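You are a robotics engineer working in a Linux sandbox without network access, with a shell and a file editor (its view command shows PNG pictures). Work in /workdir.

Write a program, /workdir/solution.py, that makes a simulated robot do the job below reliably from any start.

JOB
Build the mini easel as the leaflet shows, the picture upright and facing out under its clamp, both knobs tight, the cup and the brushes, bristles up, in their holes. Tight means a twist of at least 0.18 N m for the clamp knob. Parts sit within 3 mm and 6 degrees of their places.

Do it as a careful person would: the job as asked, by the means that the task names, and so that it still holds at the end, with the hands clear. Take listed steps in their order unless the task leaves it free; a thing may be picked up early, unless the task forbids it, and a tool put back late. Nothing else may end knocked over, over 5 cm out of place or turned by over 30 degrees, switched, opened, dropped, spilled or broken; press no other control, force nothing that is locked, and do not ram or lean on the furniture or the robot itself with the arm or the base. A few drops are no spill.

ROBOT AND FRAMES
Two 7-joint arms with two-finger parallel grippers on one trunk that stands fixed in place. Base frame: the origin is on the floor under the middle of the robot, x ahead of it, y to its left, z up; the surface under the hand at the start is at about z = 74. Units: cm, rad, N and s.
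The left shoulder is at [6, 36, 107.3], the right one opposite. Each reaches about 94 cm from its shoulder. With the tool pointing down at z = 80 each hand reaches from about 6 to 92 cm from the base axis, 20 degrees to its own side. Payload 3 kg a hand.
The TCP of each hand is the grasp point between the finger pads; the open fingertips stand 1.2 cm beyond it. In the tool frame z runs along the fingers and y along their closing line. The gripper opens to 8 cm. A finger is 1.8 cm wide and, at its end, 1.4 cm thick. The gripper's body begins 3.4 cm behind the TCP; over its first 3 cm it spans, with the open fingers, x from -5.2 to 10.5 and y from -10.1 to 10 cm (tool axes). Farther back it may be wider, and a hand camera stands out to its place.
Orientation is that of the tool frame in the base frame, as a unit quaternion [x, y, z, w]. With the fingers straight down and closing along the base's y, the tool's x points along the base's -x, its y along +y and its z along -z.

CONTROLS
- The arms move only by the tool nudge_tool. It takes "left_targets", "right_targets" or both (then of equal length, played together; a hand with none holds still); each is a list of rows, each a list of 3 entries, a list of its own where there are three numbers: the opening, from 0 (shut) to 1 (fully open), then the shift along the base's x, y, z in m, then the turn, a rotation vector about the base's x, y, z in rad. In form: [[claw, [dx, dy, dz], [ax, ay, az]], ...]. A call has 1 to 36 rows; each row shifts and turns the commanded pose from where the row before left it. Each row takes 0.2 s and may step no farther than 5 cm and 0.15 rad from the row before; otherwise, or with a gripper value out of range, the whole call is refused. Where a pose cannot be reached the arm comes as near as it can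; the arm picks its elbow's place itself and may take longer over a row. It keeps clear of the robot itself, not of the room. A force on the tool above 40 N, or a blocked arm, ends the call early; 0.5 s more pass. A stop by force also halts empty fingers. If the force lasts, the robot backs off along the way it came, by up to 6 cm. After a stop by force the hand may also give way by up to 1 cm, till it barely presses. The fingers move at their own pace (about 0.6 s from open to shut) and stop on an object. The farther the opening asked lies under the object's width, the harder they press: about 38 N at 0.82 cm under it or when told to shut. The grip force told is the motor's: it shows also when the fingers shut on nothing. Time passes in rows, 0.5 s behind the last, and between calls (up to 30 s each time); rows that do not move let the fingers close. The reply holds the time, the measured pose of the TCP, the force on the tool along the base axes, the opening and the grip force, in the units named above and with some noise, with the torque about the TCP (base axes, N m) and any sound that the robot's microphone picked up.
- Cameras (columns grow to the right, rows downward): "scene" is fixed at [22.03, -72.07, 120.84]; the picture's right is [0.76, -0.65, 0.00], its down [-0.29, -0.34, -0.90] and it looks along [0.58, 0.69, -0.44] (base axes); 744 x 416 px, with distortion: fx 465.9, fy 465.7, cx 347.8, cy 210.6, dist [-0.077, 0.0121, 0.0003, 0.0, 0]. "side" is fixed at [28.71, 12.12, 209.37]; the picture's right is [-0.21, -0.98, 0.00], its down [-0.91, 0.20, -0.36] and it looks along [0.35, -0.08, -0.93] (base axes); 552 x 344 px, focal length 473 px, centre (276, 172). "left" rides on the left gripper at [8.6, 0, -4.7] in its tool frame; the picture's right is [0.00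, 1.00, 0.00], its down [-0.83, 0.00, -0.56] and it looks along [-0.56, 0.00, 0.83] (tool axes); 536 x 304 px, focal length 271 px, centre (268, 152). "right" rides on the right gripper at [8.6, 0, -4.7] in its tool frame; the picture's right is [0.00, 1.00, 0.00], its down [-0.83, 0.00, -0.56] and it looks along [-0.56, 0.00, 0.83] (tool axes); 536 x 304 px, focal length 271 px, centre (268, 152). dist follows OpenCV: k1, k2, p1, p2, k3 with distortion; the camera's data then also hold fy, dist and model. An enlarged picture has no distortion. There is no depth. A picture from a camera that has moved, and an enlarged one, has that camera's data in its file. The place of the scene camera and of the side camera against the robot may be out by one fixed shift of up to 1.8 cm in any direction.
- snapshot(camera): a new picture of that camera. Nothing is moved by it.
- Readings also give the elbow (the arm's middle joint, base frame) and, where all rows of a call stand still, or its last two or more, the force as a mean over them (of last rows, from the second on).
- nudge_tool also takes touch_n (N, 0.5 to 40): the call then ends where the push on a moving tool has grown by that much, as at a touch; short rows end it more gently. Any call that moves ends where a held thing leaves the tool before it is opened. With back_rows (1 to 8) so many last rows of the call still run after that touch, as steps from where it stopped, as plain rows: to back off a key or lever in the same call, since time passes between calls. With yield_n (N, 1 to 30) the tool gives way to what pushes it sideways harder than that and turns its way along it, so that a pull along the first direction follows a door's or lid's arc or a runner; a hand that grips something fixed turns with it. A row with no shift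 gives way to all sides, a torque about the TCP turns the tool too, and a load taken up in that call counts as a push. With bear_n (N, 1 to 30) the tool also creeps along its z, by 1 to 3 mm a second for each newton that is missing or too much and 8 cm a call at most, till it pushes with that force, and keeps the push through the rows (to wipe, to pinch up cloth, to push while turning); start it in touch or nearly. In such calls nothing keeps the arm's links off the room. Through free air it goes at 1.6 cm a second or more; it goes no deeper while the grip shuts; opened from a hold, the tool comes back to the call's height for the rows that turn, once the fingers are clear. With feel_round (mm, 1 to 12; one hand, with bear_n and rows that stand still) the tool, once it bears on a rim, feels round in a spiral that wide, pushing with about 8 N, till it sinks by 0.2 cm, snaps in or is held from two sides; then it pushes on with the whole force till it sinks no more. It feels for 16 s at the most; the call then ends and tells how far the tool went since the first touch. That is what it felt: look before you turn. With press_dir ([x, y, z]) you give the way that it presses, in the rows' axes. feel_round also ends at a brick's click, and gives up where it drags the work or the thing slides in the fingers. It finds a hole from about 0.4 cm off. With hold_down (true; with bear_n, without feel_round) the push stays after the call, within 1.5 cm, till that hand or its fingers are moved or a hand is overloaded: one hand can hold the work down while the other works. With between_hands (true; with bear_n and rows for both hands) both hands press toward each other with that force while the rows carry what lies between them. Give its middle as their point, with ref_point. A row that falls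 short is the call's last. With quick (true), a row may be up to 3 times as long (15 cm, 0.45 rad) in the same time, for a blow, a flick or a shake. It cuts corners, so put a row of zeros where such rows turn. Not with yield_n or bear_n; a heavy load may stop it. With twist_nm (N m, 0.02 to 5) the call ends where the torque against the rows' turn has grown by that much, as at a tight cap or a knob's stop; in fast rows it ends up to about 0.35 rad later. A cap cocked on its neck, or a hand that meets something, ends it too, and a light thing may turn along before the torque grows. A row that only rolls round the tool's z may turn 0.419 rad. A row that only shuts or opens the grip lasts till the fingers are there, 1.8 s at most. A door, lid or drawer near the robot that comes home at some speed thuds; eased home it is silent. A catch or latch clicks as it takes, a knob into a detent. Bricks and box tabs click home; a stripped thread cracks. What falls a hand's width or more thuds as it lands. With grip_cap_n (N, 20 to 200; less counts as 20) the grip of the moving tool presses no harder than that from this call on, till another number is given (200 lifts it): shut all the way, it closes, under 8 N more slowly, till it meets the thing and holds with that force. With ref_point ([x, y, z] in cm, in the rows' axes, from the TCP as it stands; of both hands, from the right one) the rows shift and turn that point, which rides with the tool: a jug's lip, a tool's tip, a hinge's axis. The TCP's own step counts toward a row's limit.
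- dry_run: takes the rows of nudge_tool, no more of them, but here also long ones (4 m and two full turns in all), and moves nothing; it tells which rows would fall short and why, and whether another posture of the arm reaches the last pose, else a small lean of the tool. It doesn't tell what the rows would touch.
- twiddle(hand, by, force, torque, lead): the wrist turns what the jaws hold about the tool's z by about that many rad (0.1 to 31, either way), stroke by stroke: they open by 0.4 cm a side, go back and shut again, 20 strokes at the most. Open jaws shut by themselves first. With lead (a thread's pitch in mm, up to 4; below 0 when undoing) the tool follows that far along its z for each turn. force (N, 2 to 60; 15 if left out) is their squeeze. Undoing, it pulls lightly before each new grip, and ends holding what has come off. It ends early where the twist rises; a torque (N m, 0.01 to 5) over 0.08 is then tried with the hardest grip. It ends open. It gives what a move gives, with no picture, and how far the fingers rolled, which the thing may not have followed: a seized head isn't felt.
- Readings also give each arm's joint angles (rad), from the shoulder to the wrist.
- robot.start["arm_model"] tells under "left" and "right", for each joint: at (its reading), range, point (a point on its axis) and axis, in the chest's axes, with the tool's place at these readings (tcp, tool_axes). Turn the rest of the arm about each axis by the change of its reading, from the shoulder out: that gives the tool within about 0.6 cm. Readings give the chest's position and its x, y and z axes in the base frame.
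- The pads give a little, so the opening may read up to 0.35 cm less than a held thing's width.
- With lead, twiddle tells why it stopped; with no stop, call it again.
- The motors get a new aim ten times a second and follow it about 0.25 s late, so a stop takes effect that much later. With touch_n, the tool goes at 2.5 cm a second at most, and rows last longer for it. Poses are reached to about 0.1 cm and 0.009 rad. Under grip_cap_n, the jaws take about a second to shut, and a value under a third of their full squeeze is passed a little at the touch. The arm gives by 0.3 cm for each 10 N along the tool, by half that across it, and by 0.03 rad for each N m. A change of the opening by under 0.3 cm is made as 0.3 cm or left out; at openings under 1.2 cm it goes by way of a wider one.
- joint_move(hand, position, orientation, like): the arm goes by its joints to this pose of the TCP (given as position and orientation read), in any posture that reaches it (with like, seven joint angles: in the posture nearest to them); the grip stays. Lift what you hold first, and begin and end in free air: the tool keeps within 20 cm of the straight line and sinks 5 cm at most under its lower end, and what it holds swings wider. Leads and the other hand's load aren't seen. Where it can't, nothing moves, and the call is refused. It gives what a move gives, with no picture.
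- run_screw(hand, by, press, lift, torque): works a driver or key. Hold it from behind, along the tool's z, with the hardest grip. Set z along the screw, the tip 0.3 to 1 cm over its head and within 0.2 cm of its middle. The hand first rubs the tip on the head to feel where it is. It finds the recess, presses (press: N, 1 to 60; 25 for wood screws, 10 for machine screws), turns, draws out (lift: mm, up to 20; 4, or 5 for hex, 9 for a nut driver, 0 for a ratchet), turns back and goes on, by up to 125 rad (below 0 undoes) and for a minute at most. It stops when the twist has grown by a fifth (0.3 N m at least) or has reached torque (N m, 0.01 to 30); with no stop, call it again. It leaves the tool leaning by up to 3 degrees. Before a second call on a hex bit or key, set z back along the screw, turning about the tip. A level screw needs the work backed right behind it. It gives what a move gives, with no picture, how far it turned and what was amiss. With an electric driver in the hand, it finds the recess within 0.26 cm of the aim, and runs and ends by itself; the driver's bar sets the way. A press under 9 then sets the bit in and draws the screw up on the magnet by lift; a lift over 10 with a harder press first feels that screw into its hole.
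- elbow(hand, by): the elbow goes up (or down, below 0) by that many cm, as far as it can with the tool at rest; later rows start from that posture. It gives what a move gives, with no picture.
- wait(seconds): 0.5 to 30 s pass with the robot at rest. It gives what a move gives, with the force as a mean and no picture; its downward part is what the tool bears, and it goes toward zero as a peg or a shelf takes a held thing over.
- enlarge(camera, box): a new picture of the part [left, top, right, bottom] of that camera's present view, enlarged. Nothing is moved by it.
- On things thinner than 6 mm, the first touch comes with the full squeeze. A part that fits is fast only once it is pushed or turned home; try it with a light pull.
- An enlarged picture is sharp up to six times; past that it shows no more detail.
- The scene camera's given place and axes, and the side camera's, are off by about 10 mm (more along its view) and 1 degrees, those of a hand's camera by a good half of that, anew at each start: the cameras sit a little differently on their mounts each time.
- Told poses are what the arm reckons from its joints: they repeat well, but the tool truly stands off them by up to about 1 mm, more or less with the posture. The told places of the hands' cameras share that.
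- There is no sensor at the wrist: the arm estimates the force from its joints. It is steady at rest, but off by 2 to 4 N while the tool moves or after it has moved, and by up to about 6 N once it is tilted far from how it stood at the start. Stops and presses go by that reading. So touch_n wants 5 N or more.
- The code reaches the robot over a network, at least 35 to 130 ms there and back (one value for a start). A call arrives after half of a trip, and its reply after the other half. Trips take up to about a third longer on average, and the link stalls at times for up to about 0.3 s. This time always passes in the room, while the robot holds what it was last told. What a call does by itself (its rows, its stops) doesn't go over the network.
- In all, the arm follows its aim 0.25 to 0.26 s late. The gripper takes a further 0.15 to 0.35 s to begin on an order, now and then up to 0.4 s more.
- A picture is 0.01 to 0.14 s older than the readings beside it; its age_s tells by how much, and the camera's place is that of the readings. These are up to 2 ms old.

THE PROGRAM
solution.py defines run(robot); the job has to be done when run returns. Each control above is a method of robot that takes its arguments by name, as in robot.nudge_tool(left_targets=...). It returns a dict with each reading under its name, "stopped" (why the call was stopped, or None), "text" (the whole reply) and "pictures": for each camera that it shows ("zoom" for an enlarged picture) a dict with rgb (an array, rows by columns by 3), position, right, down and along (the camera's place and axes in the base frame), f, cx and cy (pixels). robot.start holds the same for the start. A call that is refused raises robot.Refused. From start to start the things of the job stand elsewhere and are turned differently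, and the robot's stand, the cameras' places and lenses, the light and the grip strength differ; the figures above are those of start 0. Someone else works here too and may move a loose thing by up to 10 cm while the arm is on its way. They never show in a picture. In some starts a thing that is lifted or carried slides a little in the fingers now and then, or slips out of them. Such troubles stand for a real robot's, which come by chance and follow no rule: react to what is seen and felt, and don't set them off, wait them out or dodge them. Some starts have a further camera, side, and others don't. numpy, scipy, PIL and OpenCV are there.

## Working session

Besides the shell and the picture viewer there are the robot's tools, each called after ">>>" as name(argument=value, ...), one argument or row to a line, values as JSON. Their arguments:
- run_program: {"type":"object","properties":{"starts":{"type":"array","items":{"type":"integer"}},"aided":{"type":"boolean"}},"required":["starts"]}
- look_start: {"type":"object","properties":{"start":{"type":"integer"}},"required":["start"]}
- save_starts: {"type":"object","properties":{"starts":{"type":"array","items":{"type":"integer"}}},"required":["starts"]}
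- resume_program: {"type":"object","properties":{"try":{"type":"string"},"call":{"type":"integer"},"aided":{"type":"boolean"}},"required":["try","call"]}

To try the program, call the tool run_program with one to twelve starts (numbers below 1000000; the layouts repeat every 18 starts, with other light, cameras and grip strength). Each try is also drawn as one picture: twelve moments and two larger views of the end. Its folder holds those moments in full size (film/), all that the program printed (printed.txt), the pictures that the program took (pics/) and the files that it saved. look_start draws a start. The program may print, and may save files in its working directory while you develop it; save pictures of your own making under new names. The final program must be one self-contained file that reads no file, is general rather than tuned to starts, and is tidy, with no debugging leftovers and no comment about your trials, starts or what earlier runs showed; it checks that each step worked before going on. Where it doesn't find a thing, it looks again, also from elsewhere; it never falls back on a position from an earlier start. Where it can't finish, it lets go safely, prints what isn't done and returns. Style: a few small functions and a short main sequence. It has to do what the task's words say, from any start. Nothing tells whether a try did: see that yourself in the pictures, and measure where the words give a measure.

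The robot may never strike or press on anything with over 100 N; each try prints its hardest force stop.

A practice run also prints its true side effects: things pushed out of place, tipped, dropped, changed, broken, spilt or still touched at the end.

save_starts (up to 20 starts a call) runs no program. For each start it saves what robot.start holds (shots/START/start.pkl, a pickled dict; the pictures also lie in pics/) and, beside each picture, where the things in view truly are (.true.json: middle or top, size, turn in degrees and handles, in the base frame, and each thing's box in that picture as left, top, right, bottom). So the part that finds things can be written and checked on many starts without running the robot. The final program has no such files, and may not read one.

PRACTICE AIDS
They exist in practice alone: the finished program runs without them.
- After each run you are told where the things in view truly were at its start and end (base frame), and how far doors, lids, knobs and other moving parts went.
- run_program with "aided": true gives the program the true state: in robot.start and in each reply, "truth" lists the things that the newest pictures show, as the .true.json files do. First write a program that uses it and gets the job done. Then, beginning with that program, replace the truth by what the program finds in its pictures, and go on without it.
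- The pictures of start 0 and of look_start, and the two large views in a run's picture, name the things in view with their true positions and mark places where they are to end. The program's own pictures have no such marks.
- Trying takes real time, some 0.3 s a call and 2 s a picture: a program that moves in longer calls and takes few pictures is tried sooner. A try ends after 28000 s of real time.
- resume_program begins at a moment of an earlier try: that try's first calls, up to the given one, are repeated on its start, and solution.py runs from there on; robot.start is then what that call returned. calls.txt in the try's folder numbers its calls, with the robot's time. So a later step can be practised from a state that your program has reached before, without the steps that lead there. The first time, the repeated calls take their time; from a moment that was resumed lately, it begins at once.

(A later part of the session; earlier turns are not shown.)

```bash
cd /workdir; ls; ls src runs; cat mk.sh; wc -l src/*.py *.py
```

```text
dev.py
e1.py
e2.py
e3.py
e4.py
geo1.py
geo2.py
geo3.py
geo4.py
he.pkl
lib0.py
mk.sh
mont.py
off.py
pics
runs
shots
showlog.py
solution.py
src
src_old
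start0
t1.py
t2.py
t3.py
t4.py
view
vis0.py
x1.py
x2.py
x3.py
x4.py
x5.py
x6.py
runs:
001_start0
003_start1
004_start1
005_start1
006_start2
008_start2
009_start2
010_start2
011_start2
012_start2
013_start2
014_start2
015_start2
016_start2
017_start2
018_start2
019_start2
020_start2
021_start18
021_start19
021_start20
021_start21
021_start22
021_start23
021_start24
021_start25
021_start26

src:
1_shapes.py
2_vision.py
3_arm.py
5_job.py
#!/bin/bash
# mk.sh experiment.py : builds a development solution.py
cd /workdir; cat src/[1-9]*.py dev.py "$@" > solution.py; python3 -c "import ast;ast.parse(open('solution.py').read())"
   215 src/1_shapes.py
   128 src/2_vision.py
   196 src/3_arm.py
   110 src/5_job.py
    49 dev.py
    21 e1.py
    28 e2.py
    22 e3.py
    13 e4.py
    27 geo1.py
    25 geo2.py
    21 geo3.py
    62 geo4.py
    56 lib0.py
    14 mont.py
     7 off.py
     5 showlog.py
   808 solution.py
    19 t1.py
    15 t2.py
    17 t3.py
    24 t4.py
   108 vis0.py
    94 x1.py
    11 x2.py
    98 x3.py
    21 x4.py
    20 x5.py
    12 x6.py
  2246 total
```

```bash
cd /workdir; cat src/1_shapes.py src/2_vision.py
```

```text
"""Builds the mini easel with two arms and their hand cameras.

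Lengths are in cm, poses are 4 x 4 matrices in the robot's base frame. Every part has an
edge model that is fitted to the pictures: on the table, in the fingers and in its seat.
"""
from itertools import product

import cv2
import numpy as np
from numpy import pi
from numpy.linalg import inv, norm
from scipy.spatial.transform import Rotation


class Trouble(Exception):
    """A step did not work."""


# ---------------------------------------------------------------- frames

def frame(at=(0, 0, 0), turn=(0, 0, 0)):
    pose = np.eye(4)
    pose[:3, :3] = Rotation.from_rotvec(turn).as_matrix()
    pose[:3, 3] = at
    return pose


def shift(x=0.0, y=0.0, z=0.0):
    return frame((x, y, z))


def turned(x=0.0, y=0.0, z=0.0):
    return frame(turn=(x, y, z))


def apply(pose, points):
    return np.asarray(points, float) @ pose[:3, :3].T + pose[:3, 3]


def turn_of(pose):
    return Rotation.from_matrix(pose[:3, :3]).as_rotvec()


def unit(vectors):
    return vectors / (norm(vectors, axis=-1, keepdims=True) + 1e-12)


def heading(pose):
    return np.arctan2(pose[1, 0], pose[0, 0])


def wrap(angle):
    return (angle + pi) % (2 * pi) - pi


def gap(a, b):
    """Distance and angle between two poses."""
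    return norm(a[:3, 3] - b[:3, 3]), norm(turn_of(inv(a) @ b))


DOWN = np.diag([-1.0, 1.0, -1.0, 1.0])


def tool_at(point, yaw=0.0, lean=0.0):
    """Fingers down at a point; a positive lean swings their tips away from the camera."""
    return frame(point, (0, 0, yaw)) @ turned(y=-lean) @ DOWN


# ---------------------------------------------------------------- the parts

class Shape:
    """Points on a part's edges (for the pictures), its convex solids, and points on its skin."""

    def __init__(self, spacing=0.25):
        self.spacing = spacing
        self.edge, self.way, self.skin = np.zeros((3, 0, 3))
        self.solids, self.tubes = [], []

    def line(self, a, b):
        a, b = np.asarray(a, float), np.asarray(b, float)
        count = int(np.clip(norm(b - a) / self.spacing, 2, 36))
        self.edge = np.vstack([self.edge, np.linspace(a, b, count + 2)[1:-1]])
        self.way = np.vstack([self.way, np.tile((b - a) / norm(b - a), (count, 1))])

    def loop(self, corners):
        for a, b in zip(corners, np.roll(corners, -1, 0)):
            self.line(a, b)
        return self

    def square(self, middle, width, pose=np.eye(4)):
        return self.loop(apply(pose, np.c_[polygon(4, width / 2 ** 0.5, pi / 4), np.zeros(4)] + middle))

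    def ring(self, middle, radius):
        spokes = np.pad(polygon(int(np.clip(50 * radius, 16, 48)), 1.0), ((0, 0), (0, 1)))
        self.edge = np.vstack([self.edge, middle + radius * spokes])
        self.way = np.vstack([self.way, np.cross([0, 0, 1], spokes)])
        return self

    def prism(self, outline, z, pose=np.eye(4), edges="low top side"):
        low, top = (apply(pose, np.c_[outline, np.full(len(outline), h)]) for h in z)
        for name, corners in (("low", low), ("top", top)):
            if name in edges:
                self.loop(corners)
        if "side" in edges:
            for a, b in zip(low, top):
                self.line(a, b)
        up, after = pose[:3, 2], np.roll(low, -1, 0)
        out = np.cross(after - low, up)
        out /= norm(out, axis=1)[:, None]
        self.solids.append((np.vstack([out, up, -up]), np.r_[(out * low).sum(1), up @ top[0], -up @ low[0]]))
        rim = np.vstack([np.linspace(a, b, int(norm(b - a) / 1.5) + 1, endpoint=False) for a, b in zip(low, after)])
        levels = np.linspace(0, z[1] - z[0], int((z[1] - z[0]) / 1.5) + 2)
        lid = top.mean(0) + (rim[::3] - low.mean(0)) / 2
        self.skin = np.vstack([self.skin, lid] + [rim + h * up for h in levels])
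        return self

    def box(self, x, y, z, pose=np.eye(4), edges="low top side"):
        return self.prism([(x[1], y[1]), (x[0], y[1]), (x[0], y[0]), (x[1], y[0])], z, pose, edges)

    def tube(self, radius, z):
        self.tubes.append((radius, z))
        return self.prism(polygon(12, radius), z, edges="")

    def outline(self, eye):
        """Edge points and their directions as seen from eye, with the flanks of round pieces."""
        points, ways = [self.edge], [self.way]
        for (radius, z), side in product(self.tubes, (1, -1)):
            angle = np.arctan2(eye[1], eye[0]) + side * np.arccos(min(0.99, radius / (norm(eye[:2]) + 1e-9)))
            heights = np.linspace(z[0], z[1], int((z[1] - z[0]) / self.spacing) + 2)[1:-1]
            points.append(np.c_[np.tile(polygon(1, radius, angle), (len(heights), 1)), heights])
            ways.append(np.tile([0.0, 0.0, 1.0], (len(heights), 1)))
        return np.vstack(points), np.vstack(ways)

    def hides(self, points, eye, swell=-0.03):
        hidden = np.zeros(len(points), bool)
        for normals, offsets in self.solids:
            slope = (eye - points) @ normals.T + 1e-12
            meets = (offsets + swell - points @ normals.T) / slope
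            hidden |= np.where(slope < 0, meets, 0).max(1) < np.where(slope > 0, meets, 1).min(1)
        return hidden


def polygon(corners, radius, start=0.0):
    angles = start + np.arange(corners) * 2 * pi / corners
    return radius * np.c_[np.cos(angles), np.sin(angles)]


def both(half):
    return -half, half


# Each part's origin is the middle of its underside; x runs along it and y toward its back.
BLOCK = frame((0, 3.365, 5.11), (-np.radians(10), 0, 0))   # top of the base's leaning socket block
TRAY = 3.35
CUP_HOLE = shift(6.2, -5.96, TRAY)
BRUSH_HOLES = shift(-8.0, -5.96, TRAY), shift(-3.5, -5.96, TRAY)
POST_X = -6.0, 6.0
POST_WOOD, POST_TIP = 20.7, 22.7
LEDGE_HOLES, CLAMP_HOLES = 1.0, 0.85


def make_shapes():
    base = Shape(0.3).box(both(10), both(8.75), (0.3, 1.3))
    base.box(both(10), (-8.75, -3.27), (1.3, TRAY), edges="top side")
    base.box(both(8.5), both(1.7), (-3.5, 0), BLOCK, edges="top side").ring(CUP_HOLE[:3, 3], 2.06)
    ledge = Shape().box(both(8.5), both(2.6), (0, 1.2)).box(both(8.5), (-2.6, -2.02), (1.2, 1.88), edges="top side")
    clamp = Shape().box(both(8.5), both(2.55), (0.5, 1.7))
    for lip in ((-2.55, -2.05), (2.05, 2.55)):
        clamp.box(both(8.5), lip, (0, 0.5), edges="low side")
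    rail = Shape().box(both(8.5), both(1.2), (0, 1.2))
    for x, hole in zip(POST_X, BRUSH_HOLES):
        base.square((x, 0, -0.02), 1.63, BLOCK).ring(hole[:3, 3], 0.63)
        ledge.square((x, LEDGE_HOLES, 1.18), 1.69)
        clamp.square((x, CLAMP_HOLES, 1.68), 1.69)
        rail.ring((x, 0, 1.2), 0.5)
    post = Shape(0.12).box(both(0.8), both(0.8), (0.2, 20.1), edges="low side").square((0, 0, POST_WOOD), 1.24)
    for x, y in product((-1, 1), repeat=2):
        post.line((0.8 * x, 0.8 * y, 20.1), (0.62 * x, 0.62 * y, POST_WOOD))
    post.box(both(0.6), both(0.6), (20.1, POST_WOOD), edges="").tube(0.28, (POST_WOOD, POST_TIP - 0.1))
    post.ring((0, 0, POST_WOOD), 0.28).ring((0, 0, POST_TIP - 0.08), 0.28)
    stand = Shape().box(both(6), both(3.5), (0, 0.6))
    for wall in ((-2.1, -0.9), (0.9, 2.1)):
        stand.box(both(6), wall, (0.6, 2.6), edges="top side")
    return dict(
        base=base, ledge=ledge, clamp=clamp, rail=rail, post=post, stand=stand,
        spacer=Shape(0.15).box(both(1.5), both(1.5), (0, 2.2)).square((0, 0, 2.18), 1.8),
        knob=Shape(0.15).prism(polygon(10, 1.4), (0.6, 1.9), edges="low top").ring((0, 0, 1.9), 0.33).tube(0.8, (0, 0.6)),
        cup=Shape(0.15).tube(2.0, (0, 4.8)).ring((0, 0, 4.8), 2.0).ring((0, 0, 4.8), 1.79).ring((0, 0, 0.1), 2.0),
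        brush=Shape(0.2).tube(0.6, (0.4, 7.0)).tube(0.5, (9.45, 11.0)).ring((0, 0, 9.45), 0.5)
        .prism(polygon(8, 0.5), (7.0, 13.5), edges=""),
        canvas=Shape().box(both(7.5), both(0.8), (0, 11)),
        rack=Shape(0.3).box(both(10), both(3.5), (0, 3)),
        leaflet=Shape(1.0).box(both(21), (0, 0.1), (0, 29.7), turned(x=-0.47)))


SHAPES = make_shapes()


class Part:
    """A thing on the table. It rides with its holder: another part, a hand or nothing."""

    def __init__(self, kind, pose, holder=None):
        self.kind, self.shape = kind, SHAPES[kind]
        self.put(pose, holder)

    def put(self, pose, holder=None):
        self.holder, self.offset = holder, inv(holder.pose) @ pose if holder else pose

    @property
    def pose(self):
        return self.holder.pose @ self.offset if self.holder else self.offset

    @property
    def skin(self):
        return apply(self.pose, self.shape.skin)


# ---------------------------------------------------------------- fitting shapes to pictures

def camera_pose(picture):
    axes = np.array([picture["right"], picture["down"], picture["along"]]).T
    return frame(picture["position"], Rotation.from_matrix(axes).as_rotvec())


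def framed(camera, lens, points):
    focal, centre, size = lens
    seen = apply(inv(camera), points)
    pixels = focal * seen[:, :2] / np.maximum(seen[:, 2:], 1e-3) + centre
    return (seen[:, 2] > 1) & (pixels > 3).all(1) & (pixels < size - 4).all(1)


def hidden(points, camera, blockers, swell=-0.03):
    behind = np.zeros(len(points), bool)
    for shape, pose in blockers:
        behind |= shape.hides(apply(inv(pose), points), apply(inv(pose), camera[:3, 3]), swell)
    return behind


class View:
    """A picture of a hand's camera with the tool's pose at that moment."""

    def __init__(self, arm, picture):
        self.arm, self.rgb, self.focal = arm, picture["rgb"], picture["f"]
        self.centre = np.array([picture["cx"], picture["cy"]]) - 0.5
        self.tool = camera_pose(picture) @ inv(arm.told_mount)
        self.tool[:3, 3] = arm.pose[:3, 3]
        self.fingers = finger_shape(arm.width)
        self.image = cv2.GaussianBlur(np.sqrt(self.rgb.astype("f4") / 255), (0, 0), 0.7)

    @property
    def camera(self):
        return self.tool @ self.arm.mount

    def pixels(self, seen):
        return self.focal * seen[..., :2] / np.maximum(seen[..., 2:], 1e-3) + self.centre

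    def sample(self, image, pixels):
        pixels = pixels.astype("f4")
        return cv2.remap(image, pixels[..., 0], pixels[..., 1], cv2.INTER_LINEAR, borderMode=cv2.BORDER_REPLICATE)

    def shows(self, points, blockers=()):
        """Which of these points lie in the picture with nothing known in front of them."""
        free = framed(self.camera, (self.focal, self.centre, np.array(self.rgb.shape[1::-1])), points)
        free[free] = ~hidden(points[free], self.camera, [(self.fingers, self.tool), *blockers])
        return free

    def nearest_edges(self, pixels, normals, reach):
        """Offset along each normal to the best colour edge within reach, and that edge's strength."""
        steps = np.arange(-np.ceil(reach) - 2, np.ceil(reach) + 2.1, 0.5)
        lines = pixels[:, None] + steps[:, None] * normals[:, None]
        along = normals[:, None, ::-1] * (1, -1)
        profile = sum(self.sample(self.image, lines + k * along) for k in (-2, 0, 2)) / 3
        slope, steps = norm(profile[:, 4:] - profile[:, :-4], axis=2), steps[3:-3]
        before, here, after = slope[:, :-2], slope[:, 1:-1], slope[:, 2:]
        merit = np.sqrt(here) * np.exp(-(steps / reach) ** 2) * ((here >= after) & (here > before))
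        best = np.arange(len(merit)), merit.argmax(1)
        fine = 0.25 * (before - after)[best] / np.minimum((before - 2 * here + after)[best], -1e-9)
        return steps[best[1]] + np.clip(fine, -0.5, 0.5), here[best] * (merit[best] > 0)


def finger_shape(width):
    fingers = Shape()
    for y in ((width / 2 + 0.1, width / 2 + 2.1), (-width / 2 - 2.1, -width / 2 - 0.1)):
        fingers.box(both(1.1), y, (-3.4, 1.35), edges="")
    return fingers


def match_edges(view, shape, pose, reach, blockers):
    """For the visible edge points: place, the direction in space that the picture measures, miss and weight."""
    camera = view.camera
    points, ways = shape.outline(apply(inv(pose), camera[:3, 3]))
    points, ways = apply(pose, points), ways @ pose[:3, :3].T
    free = view.shows(points, [(shape, pose), *blockers])
    if free.sum() < 4:
        return None
    points, ways = points[free], ways[free]
    seen = apply(inv(camera), points)
    pixels = view.pixels(seen)
    along = view.pixels(apply(inv(camera), points + 0.01 * ways)) - pixels
    normals = along[:, ::-1] * (-1, 1) / (norm(along, axis=1)[:, None] + 1e-9)
    window = max(2.0, reach * view.focal / np.median(seen[:, 2]))
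    miss, strength = view.nearest_edges(pixels, normals, window)
    slope = view.focal / seen[:, 2:] * np.c_[normals, -(normals * seen[:, :2]).sum(1) / seen[:, 2]]
    unit = window / 3
    return points, slope @ camera[:3, :3].T / unit, miss / unit, np.clip((strength - 0.015) / 0.05, 0, 1)


def levers(points, slopes, pivot):
    """How the measured misses change when the points shift and turn with the pivot frame."""
    local = slopes @ pivot[:3, :3]
    return np.c_[local, np.cross(apply(inv(pivot), points), local)]


FLAT = (1, 1, 0, 0, 0, 0.3)                         # freedom of a part that lies on the table
MOUNT_PLAY = (1, 1, 1, 0.02, 0.02, 0.02)


def fit(shape, pose, views, play=FLAT, reach=0.6, pivot=None, blockers=(), calibrate=False):
    """Moves pose till the shape's edges lie on those in the views; gives it with the match of each edge point.

    play is the doubt in the three shifts and turns of the pivot frame. With calibrate, the
    camera's seat on its hand is fitted as well.
    """
    pivot = pose if pivot is None else pivot
    stiffness = 1 / (np.r_[play, np.multiply(MOUNT_PLAY, calibrate)] + 1e-6) ** 2
    total = np.zeros(12)
    for window in np.geomspace(reach, 0.06, 8):
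        found = [(v, match_edges(v, shape, pose, window, blockers)) for v in views]
        found = [(np.c_[levers(*m[:2], pivot), -levers(*m[:2], v.camera)], m[2], m[3]) for v, m in found if m]
        if not found:
            return pose, np.zeros(1)
        jacobian, miss, weight = (np.concatenate(column) for column in zip(*found))
        step = np.zeros(12)
        for _ in range(8):
            trust = 0.1 * weight / (1 + (miss - jacobian @ step) ** 2) ** 2
            step = np.linalg.solve(jacobian.T @ (jacobian * trust[:, None]) + np.diag(stiffness),
                                   jacobian.T @ (trust * miss) - stiffness * total)
        total += step
        moved = pivot @ frame(step[:3], step[3:6])
        pose, pivot = moved @ inv(pivot) @ pose, moved
        if calibrate:
            views[0].arm.mount = views[0].arm.mount @ frame(step[6:9], step[9:])
    return pose, weight * (abs(miss - jacobian @ step) < 2)
```

```bash
cd /workdir; cat src/3_arm.py src/5_job.py
```

```text
# ---------------------------------------------------------------- the arms

UPPER_ARM, FOREARM, WRIST_BACK, WRIST_OUT = 32.66, 39.28, 20.7, 8.8
HAND = [(both(2.0), both(10.2), (-6, -3.4)), (both(2.7), both(10.4), (-11, -6)), (both(4.6), both(10.2), (-15, -11)),
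        ((-5.2, 0), both(1.6), (-8.6, -4.2)), ((7.3, 11.3), both(1.5), (-8.4, -4.0)), ((2, 9), both(0.6), (-10.2, -6.6))]
BERTH = 3.0                                         # room that a travelling arm likes to have


def finger_boxes(opening):
    return [(both(0.95), sorted(side * (opening / 2 + np.array(y))), z)
            for side in (1, -1) for y, z in (((0, 1.5), (-1, 1.2)), ((0, 2.6), (-3.4, -1)))]


def box_distance(local, box):
    box = np.array(box, "f4")
    return np.sqrt(sum(np.maximum(abs(local[..., i] - box[i].mean()) - np.ptp(box[i]) / 2, 0) ** 2
                       for i in range(3)).min(-1))


def link_distance(points, a, b):
    """Least distance of the points from each of the lines a to b."""
    offset, line = points - a[:, None].astype("f4"), (b - a).astype("f4")[:, None]
    share = np.clip((offset * line).sum(2) / (line ** 2).sum(2), 0, 1)
    return norm(offset - share[..., None] * line, axis=2).min(1)


class Arm:
    """One arm: its readings, its commanded pose, its camera, and where it can go."""

    def __init__(self, robot, name, bench):
        self.robot, self.name, self.bench, self.side = robot, name, bench, 1 if name == "left" else -1
        start, picture = robot.start, robot.start["pictures"][name]
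        model = start["arm_model"][name]
        self.shoulder = np.add(model["point"][0], start["chest position"])
        self.mid_twist = self.side * np.mean(model["range"][6])
        tool = frame(np.add(model["tcp"], start["chest position"]),
                     Rotation.from_matrix(np.transpose(model["tool_axes"])).as_rotvec())
        self.told_mount = inv(tool) @ camera_pose(picture)
        self.mount = self.told_mount.copy()
        self.lens = picture["f"], np.array([picture["cx"], picture["cy"]]), np.array(picture["rgb"].shape[1::-1])
        self.read(start)
        self.aim, self.claw = self.pose, 1.0

    def read(self, reply):
        self.pose = frame(reply[self.name + "_position"],
                          Rotation.from_quat(reply[self.name + "_orientation"]).as_rotvec())
        self.force = np.array(reply[self.name + "_ft_force"])
        self.width = reply[self.name + "_gripper_width"]
        return reply

    @property
    def load(self):
        return next((part for part in self.bench.parts if part.holder is self), None)

    def bearing(self, point):
        return np.arctan2(*(point - self.shoulder)[1::-1])

    def skeleton(self, tools):
        """Elbow and wrist at these tool poses, and the ease of each: over 0 is in reach, 1 is comfortable."""
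        along = tools[:, :3, 2]
        hub = tools[:, :3, 3] - WRIST_BACK * along
        forearm = (hub - self.shoulder) * (1, 1, 0)
        for _ in range(2):
            out = unit(forearm - (forearm * along).sum(1)[:, None] * along)
            wrist = hub - WRIST_OUT * out
            span, ray = norm(wrist - self.shoulder, axis=1), unit(wrist - self.shoulder)
            up = unit((0, 0, 1) - ray[:, 2:] * ray)
            dip = np.arccos(np.clip((FOREARM ** 2 + span ** 2 - UPPER_ARM ** 2) / (2 * FOREARM * span), -1, 1))[:, None]
            elbow = wrist - FOREARM * (np.cos(dip) * ray - np.sin(dip) * up)
            forearm = np.cos(dip + 0.21) * ray - np.sin(dip + 0.21) * up
        bend = np.arccos((forearm * along).sum(1)) * np.sign((out * (hub - self.shoulder))[:, :2].sum(1))
        twist = np.arctan2(-(out * tools[:, :3, 1]).sum(1), -(out * tools[:, :3, 0]).sum(1))
        ease = [(71 - span) / 4, (span - 24) / 4, (bend - 0.12) / 0.25, (2.55 - abs(wrap(twist - self.mid_twist))) / 0.5]
        return elbow, wrist, np.min(ease, axis=0)

    def room(self, tools, parts, opening, load=None):
        """The arm's least distance from these parts, the table and the wall at each tool pose."""
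        tools = np.asarray(tools)
        points = np.vstack([part.skin for part in parts] + [self.shoulder - (99, 0, 0)]).astype("f4")
        elbow, wrist, ease = self.skeleton(tools)
        room = [np.where(ease > 0, 99, -1), link_distance(points, wrist, elbow) - 7,
                link_distance(points, *(tools[:, :3, 3] - back * tools[:, :3, 2] for back in (15, 26))) - 4.7]
        bodies = [(tools, HAND, 0), (tools, finger_boxes(opening), BERTH)]
        if load:
            bodies.append((tools @ load.offset, [np.c_[load.shape.skin.min(0), load.shape.skin.max(0)]], 0))
        for poses, boxes, low_allowance in bodies:
            local = (points - poses[:, None, :3, 3].astype("f4")) @ poses[:, :3, :3].astype("f4")
            room += [box_distance(local, box) for box in boxes]
            corners = np.vstack([list(product(*box)) for box in boxes]) @ poses[:, :3, :3].swapaxes(1, 2) + poses[:, None, :3, 3]
            room += [corners[..., 2].min(1) - self.bench.table + low_allowance, self.bench.wall - corners[..., 0].max(1)]
        return np.min(room, axis=0)

    def split(self, pose):
        """A pose as place, tilt and yaw, the yaw within the range of the wrist."""
        tilt = unit(np.cross([0, 0, -1], pose[:3, 2])) * np.arccos(np.clip(-pose[2, 2], -1, 1))
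        middle = self.bearing(pose[:3, 3]) + self.mid_twist
        return np.r_[pose[:3, 3], tilt, middle + wrap(heading(turned(*-tilt) @ pose @ DOWN) - middle)]

    def path(self, start, goals, step, gentle=True):
        """Poses along straight legs through the goals; gentle legs begin and end slowly."""
        poses = []
        for a, b in zip(map(self.split, [start, *goals]), map(self.split, goals)):
            count = max(norm((b - a)[:3]) / step, (norm((b - a)[3:6]) + abs(b - a)[6]) / 0.13, 0.1)
            shares = np.linspace(0, 1, int(np.ceil(count * (1.5 if gentle else 1))) + 1)[1:, None]
            shares = shares ** 2 * (3 - 2 * shares) if gentle else shares
            poses += [frame(p[:3], p[3:6]) @ turned(z=p[6]) @ DOWN for p in a + shares * (b - a)]
        return poses

    def route(self, goal):
        """Way points to a goal that keep the arm and its load clear of everything."""
        start, load, dice = self.aim, self.load, np.random.default_rng(0)
        others = [part for part in self.bench.parts if part is not load]
        routes = [[goal]]
        for height in max(start[2, 3], goal[2, 3]) + np.array([0, 5, 10, 16, 24]):
            routes.append([shift(z=height - end[2, 3]) @ end for end in (start, goal)] + [goal])
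        for _ in range(40):
            routes.append([shift(*dice.uniform((-25, -12, 0), (3, 12, 25))) @ end for end in (start, goal)] + [goal])
        least = 0.7 * min(1.5, *self.room([start, goal], others, self.width, load))
        best, best_squeeze = None, np.inf
        for route in routes:
            room = self.room(self.path(start, route, 2.0, gentle=False), others, self.width, load)
            squeeze = (np.maximum(0, BERTH - room) ** 2).sum()
            if room.min() >= least and squeeze < best_squeeze - 1:
                best, best_squeeze = route, squeeze
            if best_squeeze < 1 + 6 * np.maximum(0, BERTH - room[[0, -1]]).sum() ** 2:
                break
        if best is None or least <= 0:
            raise Trouble(f"no clear way for the {self.name} hand")
        return best

    def play(self, poses, **options):
        """Sends the tool through these poses; gives the reason if the call was stopped."""
        for first in range(0, len(poses), 36):
            batch = poses[first:first + 36]
            rows = [[self.claw, ((b - a)[:3, 3] / 100).tolist(), turn_of(b @ inv(a)).tolist()]
                    for a, b in zip([self.aim] + batch, batch)]
            stopped = self.read(self.robot.nudge_tool(**{self.name + "_targets": rows}, **options))["stopped"]
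            off = gap(self.pose, batch[-1])
            self.aim = self.pose if stopped or off[0] > 0.2 or off[1] > 0.015 else batch[-1]
            if stopped:
                return stopped
        return None

    def go(self, *goals, step=1.5):
        stopped = self.play(self.path(self.aim, goals, step))
        if stopped or gap(self.pose, goals[-1])[0] > 1:
            raise Trouble(f"the {self.name} hand did not arrive: {stopped or 'out of reach'}")

    def travel(self, goal):
        self.go(*self.route(goal), step=3.0 if self.load else 4.0)
        self.rest()

    def feel(self, goal, force=8):
        """Goes slowly toward a goal till it touches; tells whether it did."""
        return bool(self.play(self.path(self.aim, [goal], 0.25, gentle=False), touch_n=force))

    def bring(self, seat, force=8):
        """Shifts the load's origin to a seat's without turning; tells whether it touched on the way."""
        touched = self.feel(shift(*(seat - self.load.pose)[:3, 3]) @ self.aim, force)
        self.rest()
        return touched

    def grip(self, width, **options):
        self.claw = float(np.clip(width / 8, 0, 1))
        self.play([self.aim], **options)

    def rest(self, seconds=0.5):
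        self.read(self.robot.wait(seconds=seconds))

    def park(self):
        self.travel(tool_at((38, 48 * self.side, self.bench.table + 38)))

    def look(self, points=None, margin=1.0):
        """A picture of the resting hand's camera, enlarged to show these points."""
        if points is None:
            return View(self, self.robot.snapshot(camera=self.name)["pictures"][self.name])
        focal, centre, size = self.lens
        seen = apply(inv(self.pose @ self.mount), points)
        pixels = np.clip(focal * seen[:, :2] / np.maximum(seen[:, 2:], 1) + centre, 0, size)
        span = np.ptp(pixels, axis=0) + 2 * margin * focal / max(seen[:, 2].mean(), 1)
        half = size / 2 * np.clip((span / size).max(), 1 / 6, 1)
        middle = np.clip((pixels.min(0) + pixels.max(0)) / 2, half, size - half)
        box = np.r_[middle - half, middle + half].tolist()
        return View(self, self.robot.enlarge(camera=self.name, box=box)["pictures"]["zoom"])

    def sees(self, tool, points, blockers):
        """The share of the points that the camera would see from a tool pose."""
        camera, blockers = tool @ self.mount, [(finger_shape(self.width), tool), *blockers]
        return np.mean(framed(camera, self.lens, points) & ~hidden(points, camera, blockers))

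    def vantage(self, point, distance, yaw, lean):
        """The tool pose from which the camera looks straight at a point."""
        tool = tool_at((0, 0, 0), yaw, lean)
        return shift(*(point - apply(tool @ self.mount, (0, 0, distance)))) @ tool


# ---------------------------------------------------------------- taking and placing

# For each part: the TCP's place in it, its width there, its symmetry and the leans of the tool that suit it.
HOLDS = dict(
    base=(BLOCK @ shift(z=-1.5), 3.4, 1, (0, 0.3, -0.3, 0.6, -0.6)),
    post=(shift(z=19.55), 1.6, 4, (0, 0.25)),
    spacer=(shift(z=1.45), 3.0, 4, (0,)),
    ledge=(shift(z=1.35), 5.2, 1, (0,)),
    canvas=(shift(z=10.0), 1.6, 1, (0,)),
    clamp=(shift(z=1.45), 5.1, 1, (0,)),
    rail=(shift(z=1.35), 2.4, 2, (0,)),
    knob=(shift(z=1.5), 2.66, 10, (0,)),
    cup=(shift(z=4.0), 4.0, 12, (0, 0.3)),
    brush=(shift(z=10.5), 1.0, 12, (0, 0.3)))
WOBBLE = (0.02, 0.02, 0.03, 0.02, 0.02, 0.02)       # freedom of a post in its socket


def opening_for(part):
    return min(8.0, HOLDS[part.kind][1] + 2.2)


def best_twin(arm, part, pose, grasp, parts):
    """Of the poses that look alike, the one where this grasp suits the arm best, and how well."""
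    twins = [pose @ turned(z=a) for a in np.linspace(0, 2 * pi, HOLDS[part.kind][2], endpoint=False)]
    tools = np.array([[twin @ shift(z=up) @ grasp for up in (0, 3, 7)] for twin in twins]).reshape(-1, 4, 4)
    room = arm.room(tools, [p for p in parts if p is not part], opening_for(part))
    merit = np.minimum(np.minimum(arm.skeleton(tools)[2], room / 2), 1).reshape(-1, 3).min(1)
    twist = [abs(arm.split(twin @ grasp)[6] - arm.bearing(pose[:3, 3])) for twin in twins]
    best = np.argmax(merit - 0.05 * np.array(twist))
    return twins[best], merit[best]


def plans(bench, part, start, goal):
    """The ways to carry a part from start to goal in one grip, best first: (arm, grasp, start, goal)."""
    hold, _, symmetry, leans = HOLDS[part.kind]
    found = []
    for arm, flip, lean in product(bench.arms, (0, pi)[:1 + symmetry % 2], leans):
        grasp = hold @ tool_at((0, 0, 0), flip, lean)
        (a, merit_a), (b, merit_b) = (best_twin(arm, part, pose, grasp, bench.parts) for pose in (start, goal))
        if min(merit_a, merit_b) > 0.1:
            found.append((min(merit_a, merit_b) + 0.1 * (merit_a + merit_b) - 0.5 * abs(lean), (arm, grasp, a, b)))
    return [plan for _, plan in sorted(found, key=lambda entry: -entry[0])]


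def blockers(bench, *parts):
    return [(p.shape, p.pose) for p in bench.parts if p not in parts]


def measure(arm, part, views, play=FLAT, reach=0.6, pivot=None, need=0.5, rivals=()):
    """Fits a part to the views, from where it is thought to be and from the rival poses."""
    around = blockers(arm.bench, part)
    fits = [fit(part.shape, pose, views, play, reach, pivot, around) for pose in (part.pose, *rivals)]
    pose, match = max(fits, key=lambda entry: (entry[1] - 0.3).sum() + 2 * (entry is fits[0]))
    if match.mean() < need:
        raise Trouble(f"the {part.kind} is not where it was expected")
    part.put(pose, part.holder)


def take(arm, part, grasp, lift):
    bench = arm.bench
    bench.use(arm)
    arm.grip(opening_for(part))
    arm.travel(shift(z=9) @ part.pose @ grasp)
    loose = part.holder is None
    measure(arm, part, [arm.look(part.skin)], FLAT if loose else (0.3, 0.3, 0.03, 0.015, 0.015, 0.05))
    arm.go(part.pose @ shift(z=3.5) @ grasp)
    if arm.feel(part.pose @ grasp, 12):
        raise Trouble(f"the fingers met something at the {part.kind}")
    arm.grip(0)
    if abs(arm.width + 0.1 - HOLDS[part.kind][1]) > 0.35:
        raise Trouble(f"the fingers missed the {part.kind}")
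    part.put(arm.pose @ inv(grasp), arm)
    arm.go(part.pose @ shift(z=lift) @ grasp, step=1.0)


def peek(arm, hover, target):
    """Goes to a pose near hover that shows both the target's points and the load against the bare table."""
    bench, load = arm.bench, arm.load
    others = [part for part in bench.parts if part is not load]
    tools = np.array([shift(*step) @ hover for step in product(range(-12, 13, 4), range(-12, 13, 4), (1, 6))])

    def merit(tool):
        camera, pose = tool @ arm.mount, tool @ load.offset
        rays = apply(pose, load.shape.skin[::3]) - camera[:3, 3]
        ground = camera[:3, 3] + rays * (bench.table - camera[2, 3]) / np.minimum(rays[:, 2:], -0.1)
        clutter = hidden(ground, camera, blockers(bench, load), 0.8).mean()
        return arm.sees(tool, target, [(load.shape, pose)]) - 3 * clutter - 0.01 * gap(tool, hover)[0]

    arm.travel(max(tools[arm.room(tools, others, arm.width, load) > 1.5], key=merit, default=hover))


def grasp_of(arm):
    """Measures how the load sits between the pads."""
    part = arm.load
    if arm.width < 0.3:
        raise Trouble(f"the {part.kind} slipped out")
    views = [arm.look(points, 0.8) for points in (part.skin, part.skin[part.shape.skin[:, 2] < 2])]
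    slid = [shift(z=-drop) @ part.pose for drop in np.arange(0.5, 3.1, 0.5)]
    play = 0.2, 0.02, 0.15, 0.004, 0.3 / max(4, part.shape.skin[:, 2].max()), 0.006
    measure(arm, part, views, play, 0.4, arm.pose, 0.3, slid)
    return inv(part.offset)


def let_go(arm, holder=None, back=6):
    part = arm.load
    part.put(part.pose, holder)
    arm.grip(opening_for(part) - 0.8)
    arm.go(part.pose @ shift(z=back) @ inv(part.pose) @ arm.aim)
```

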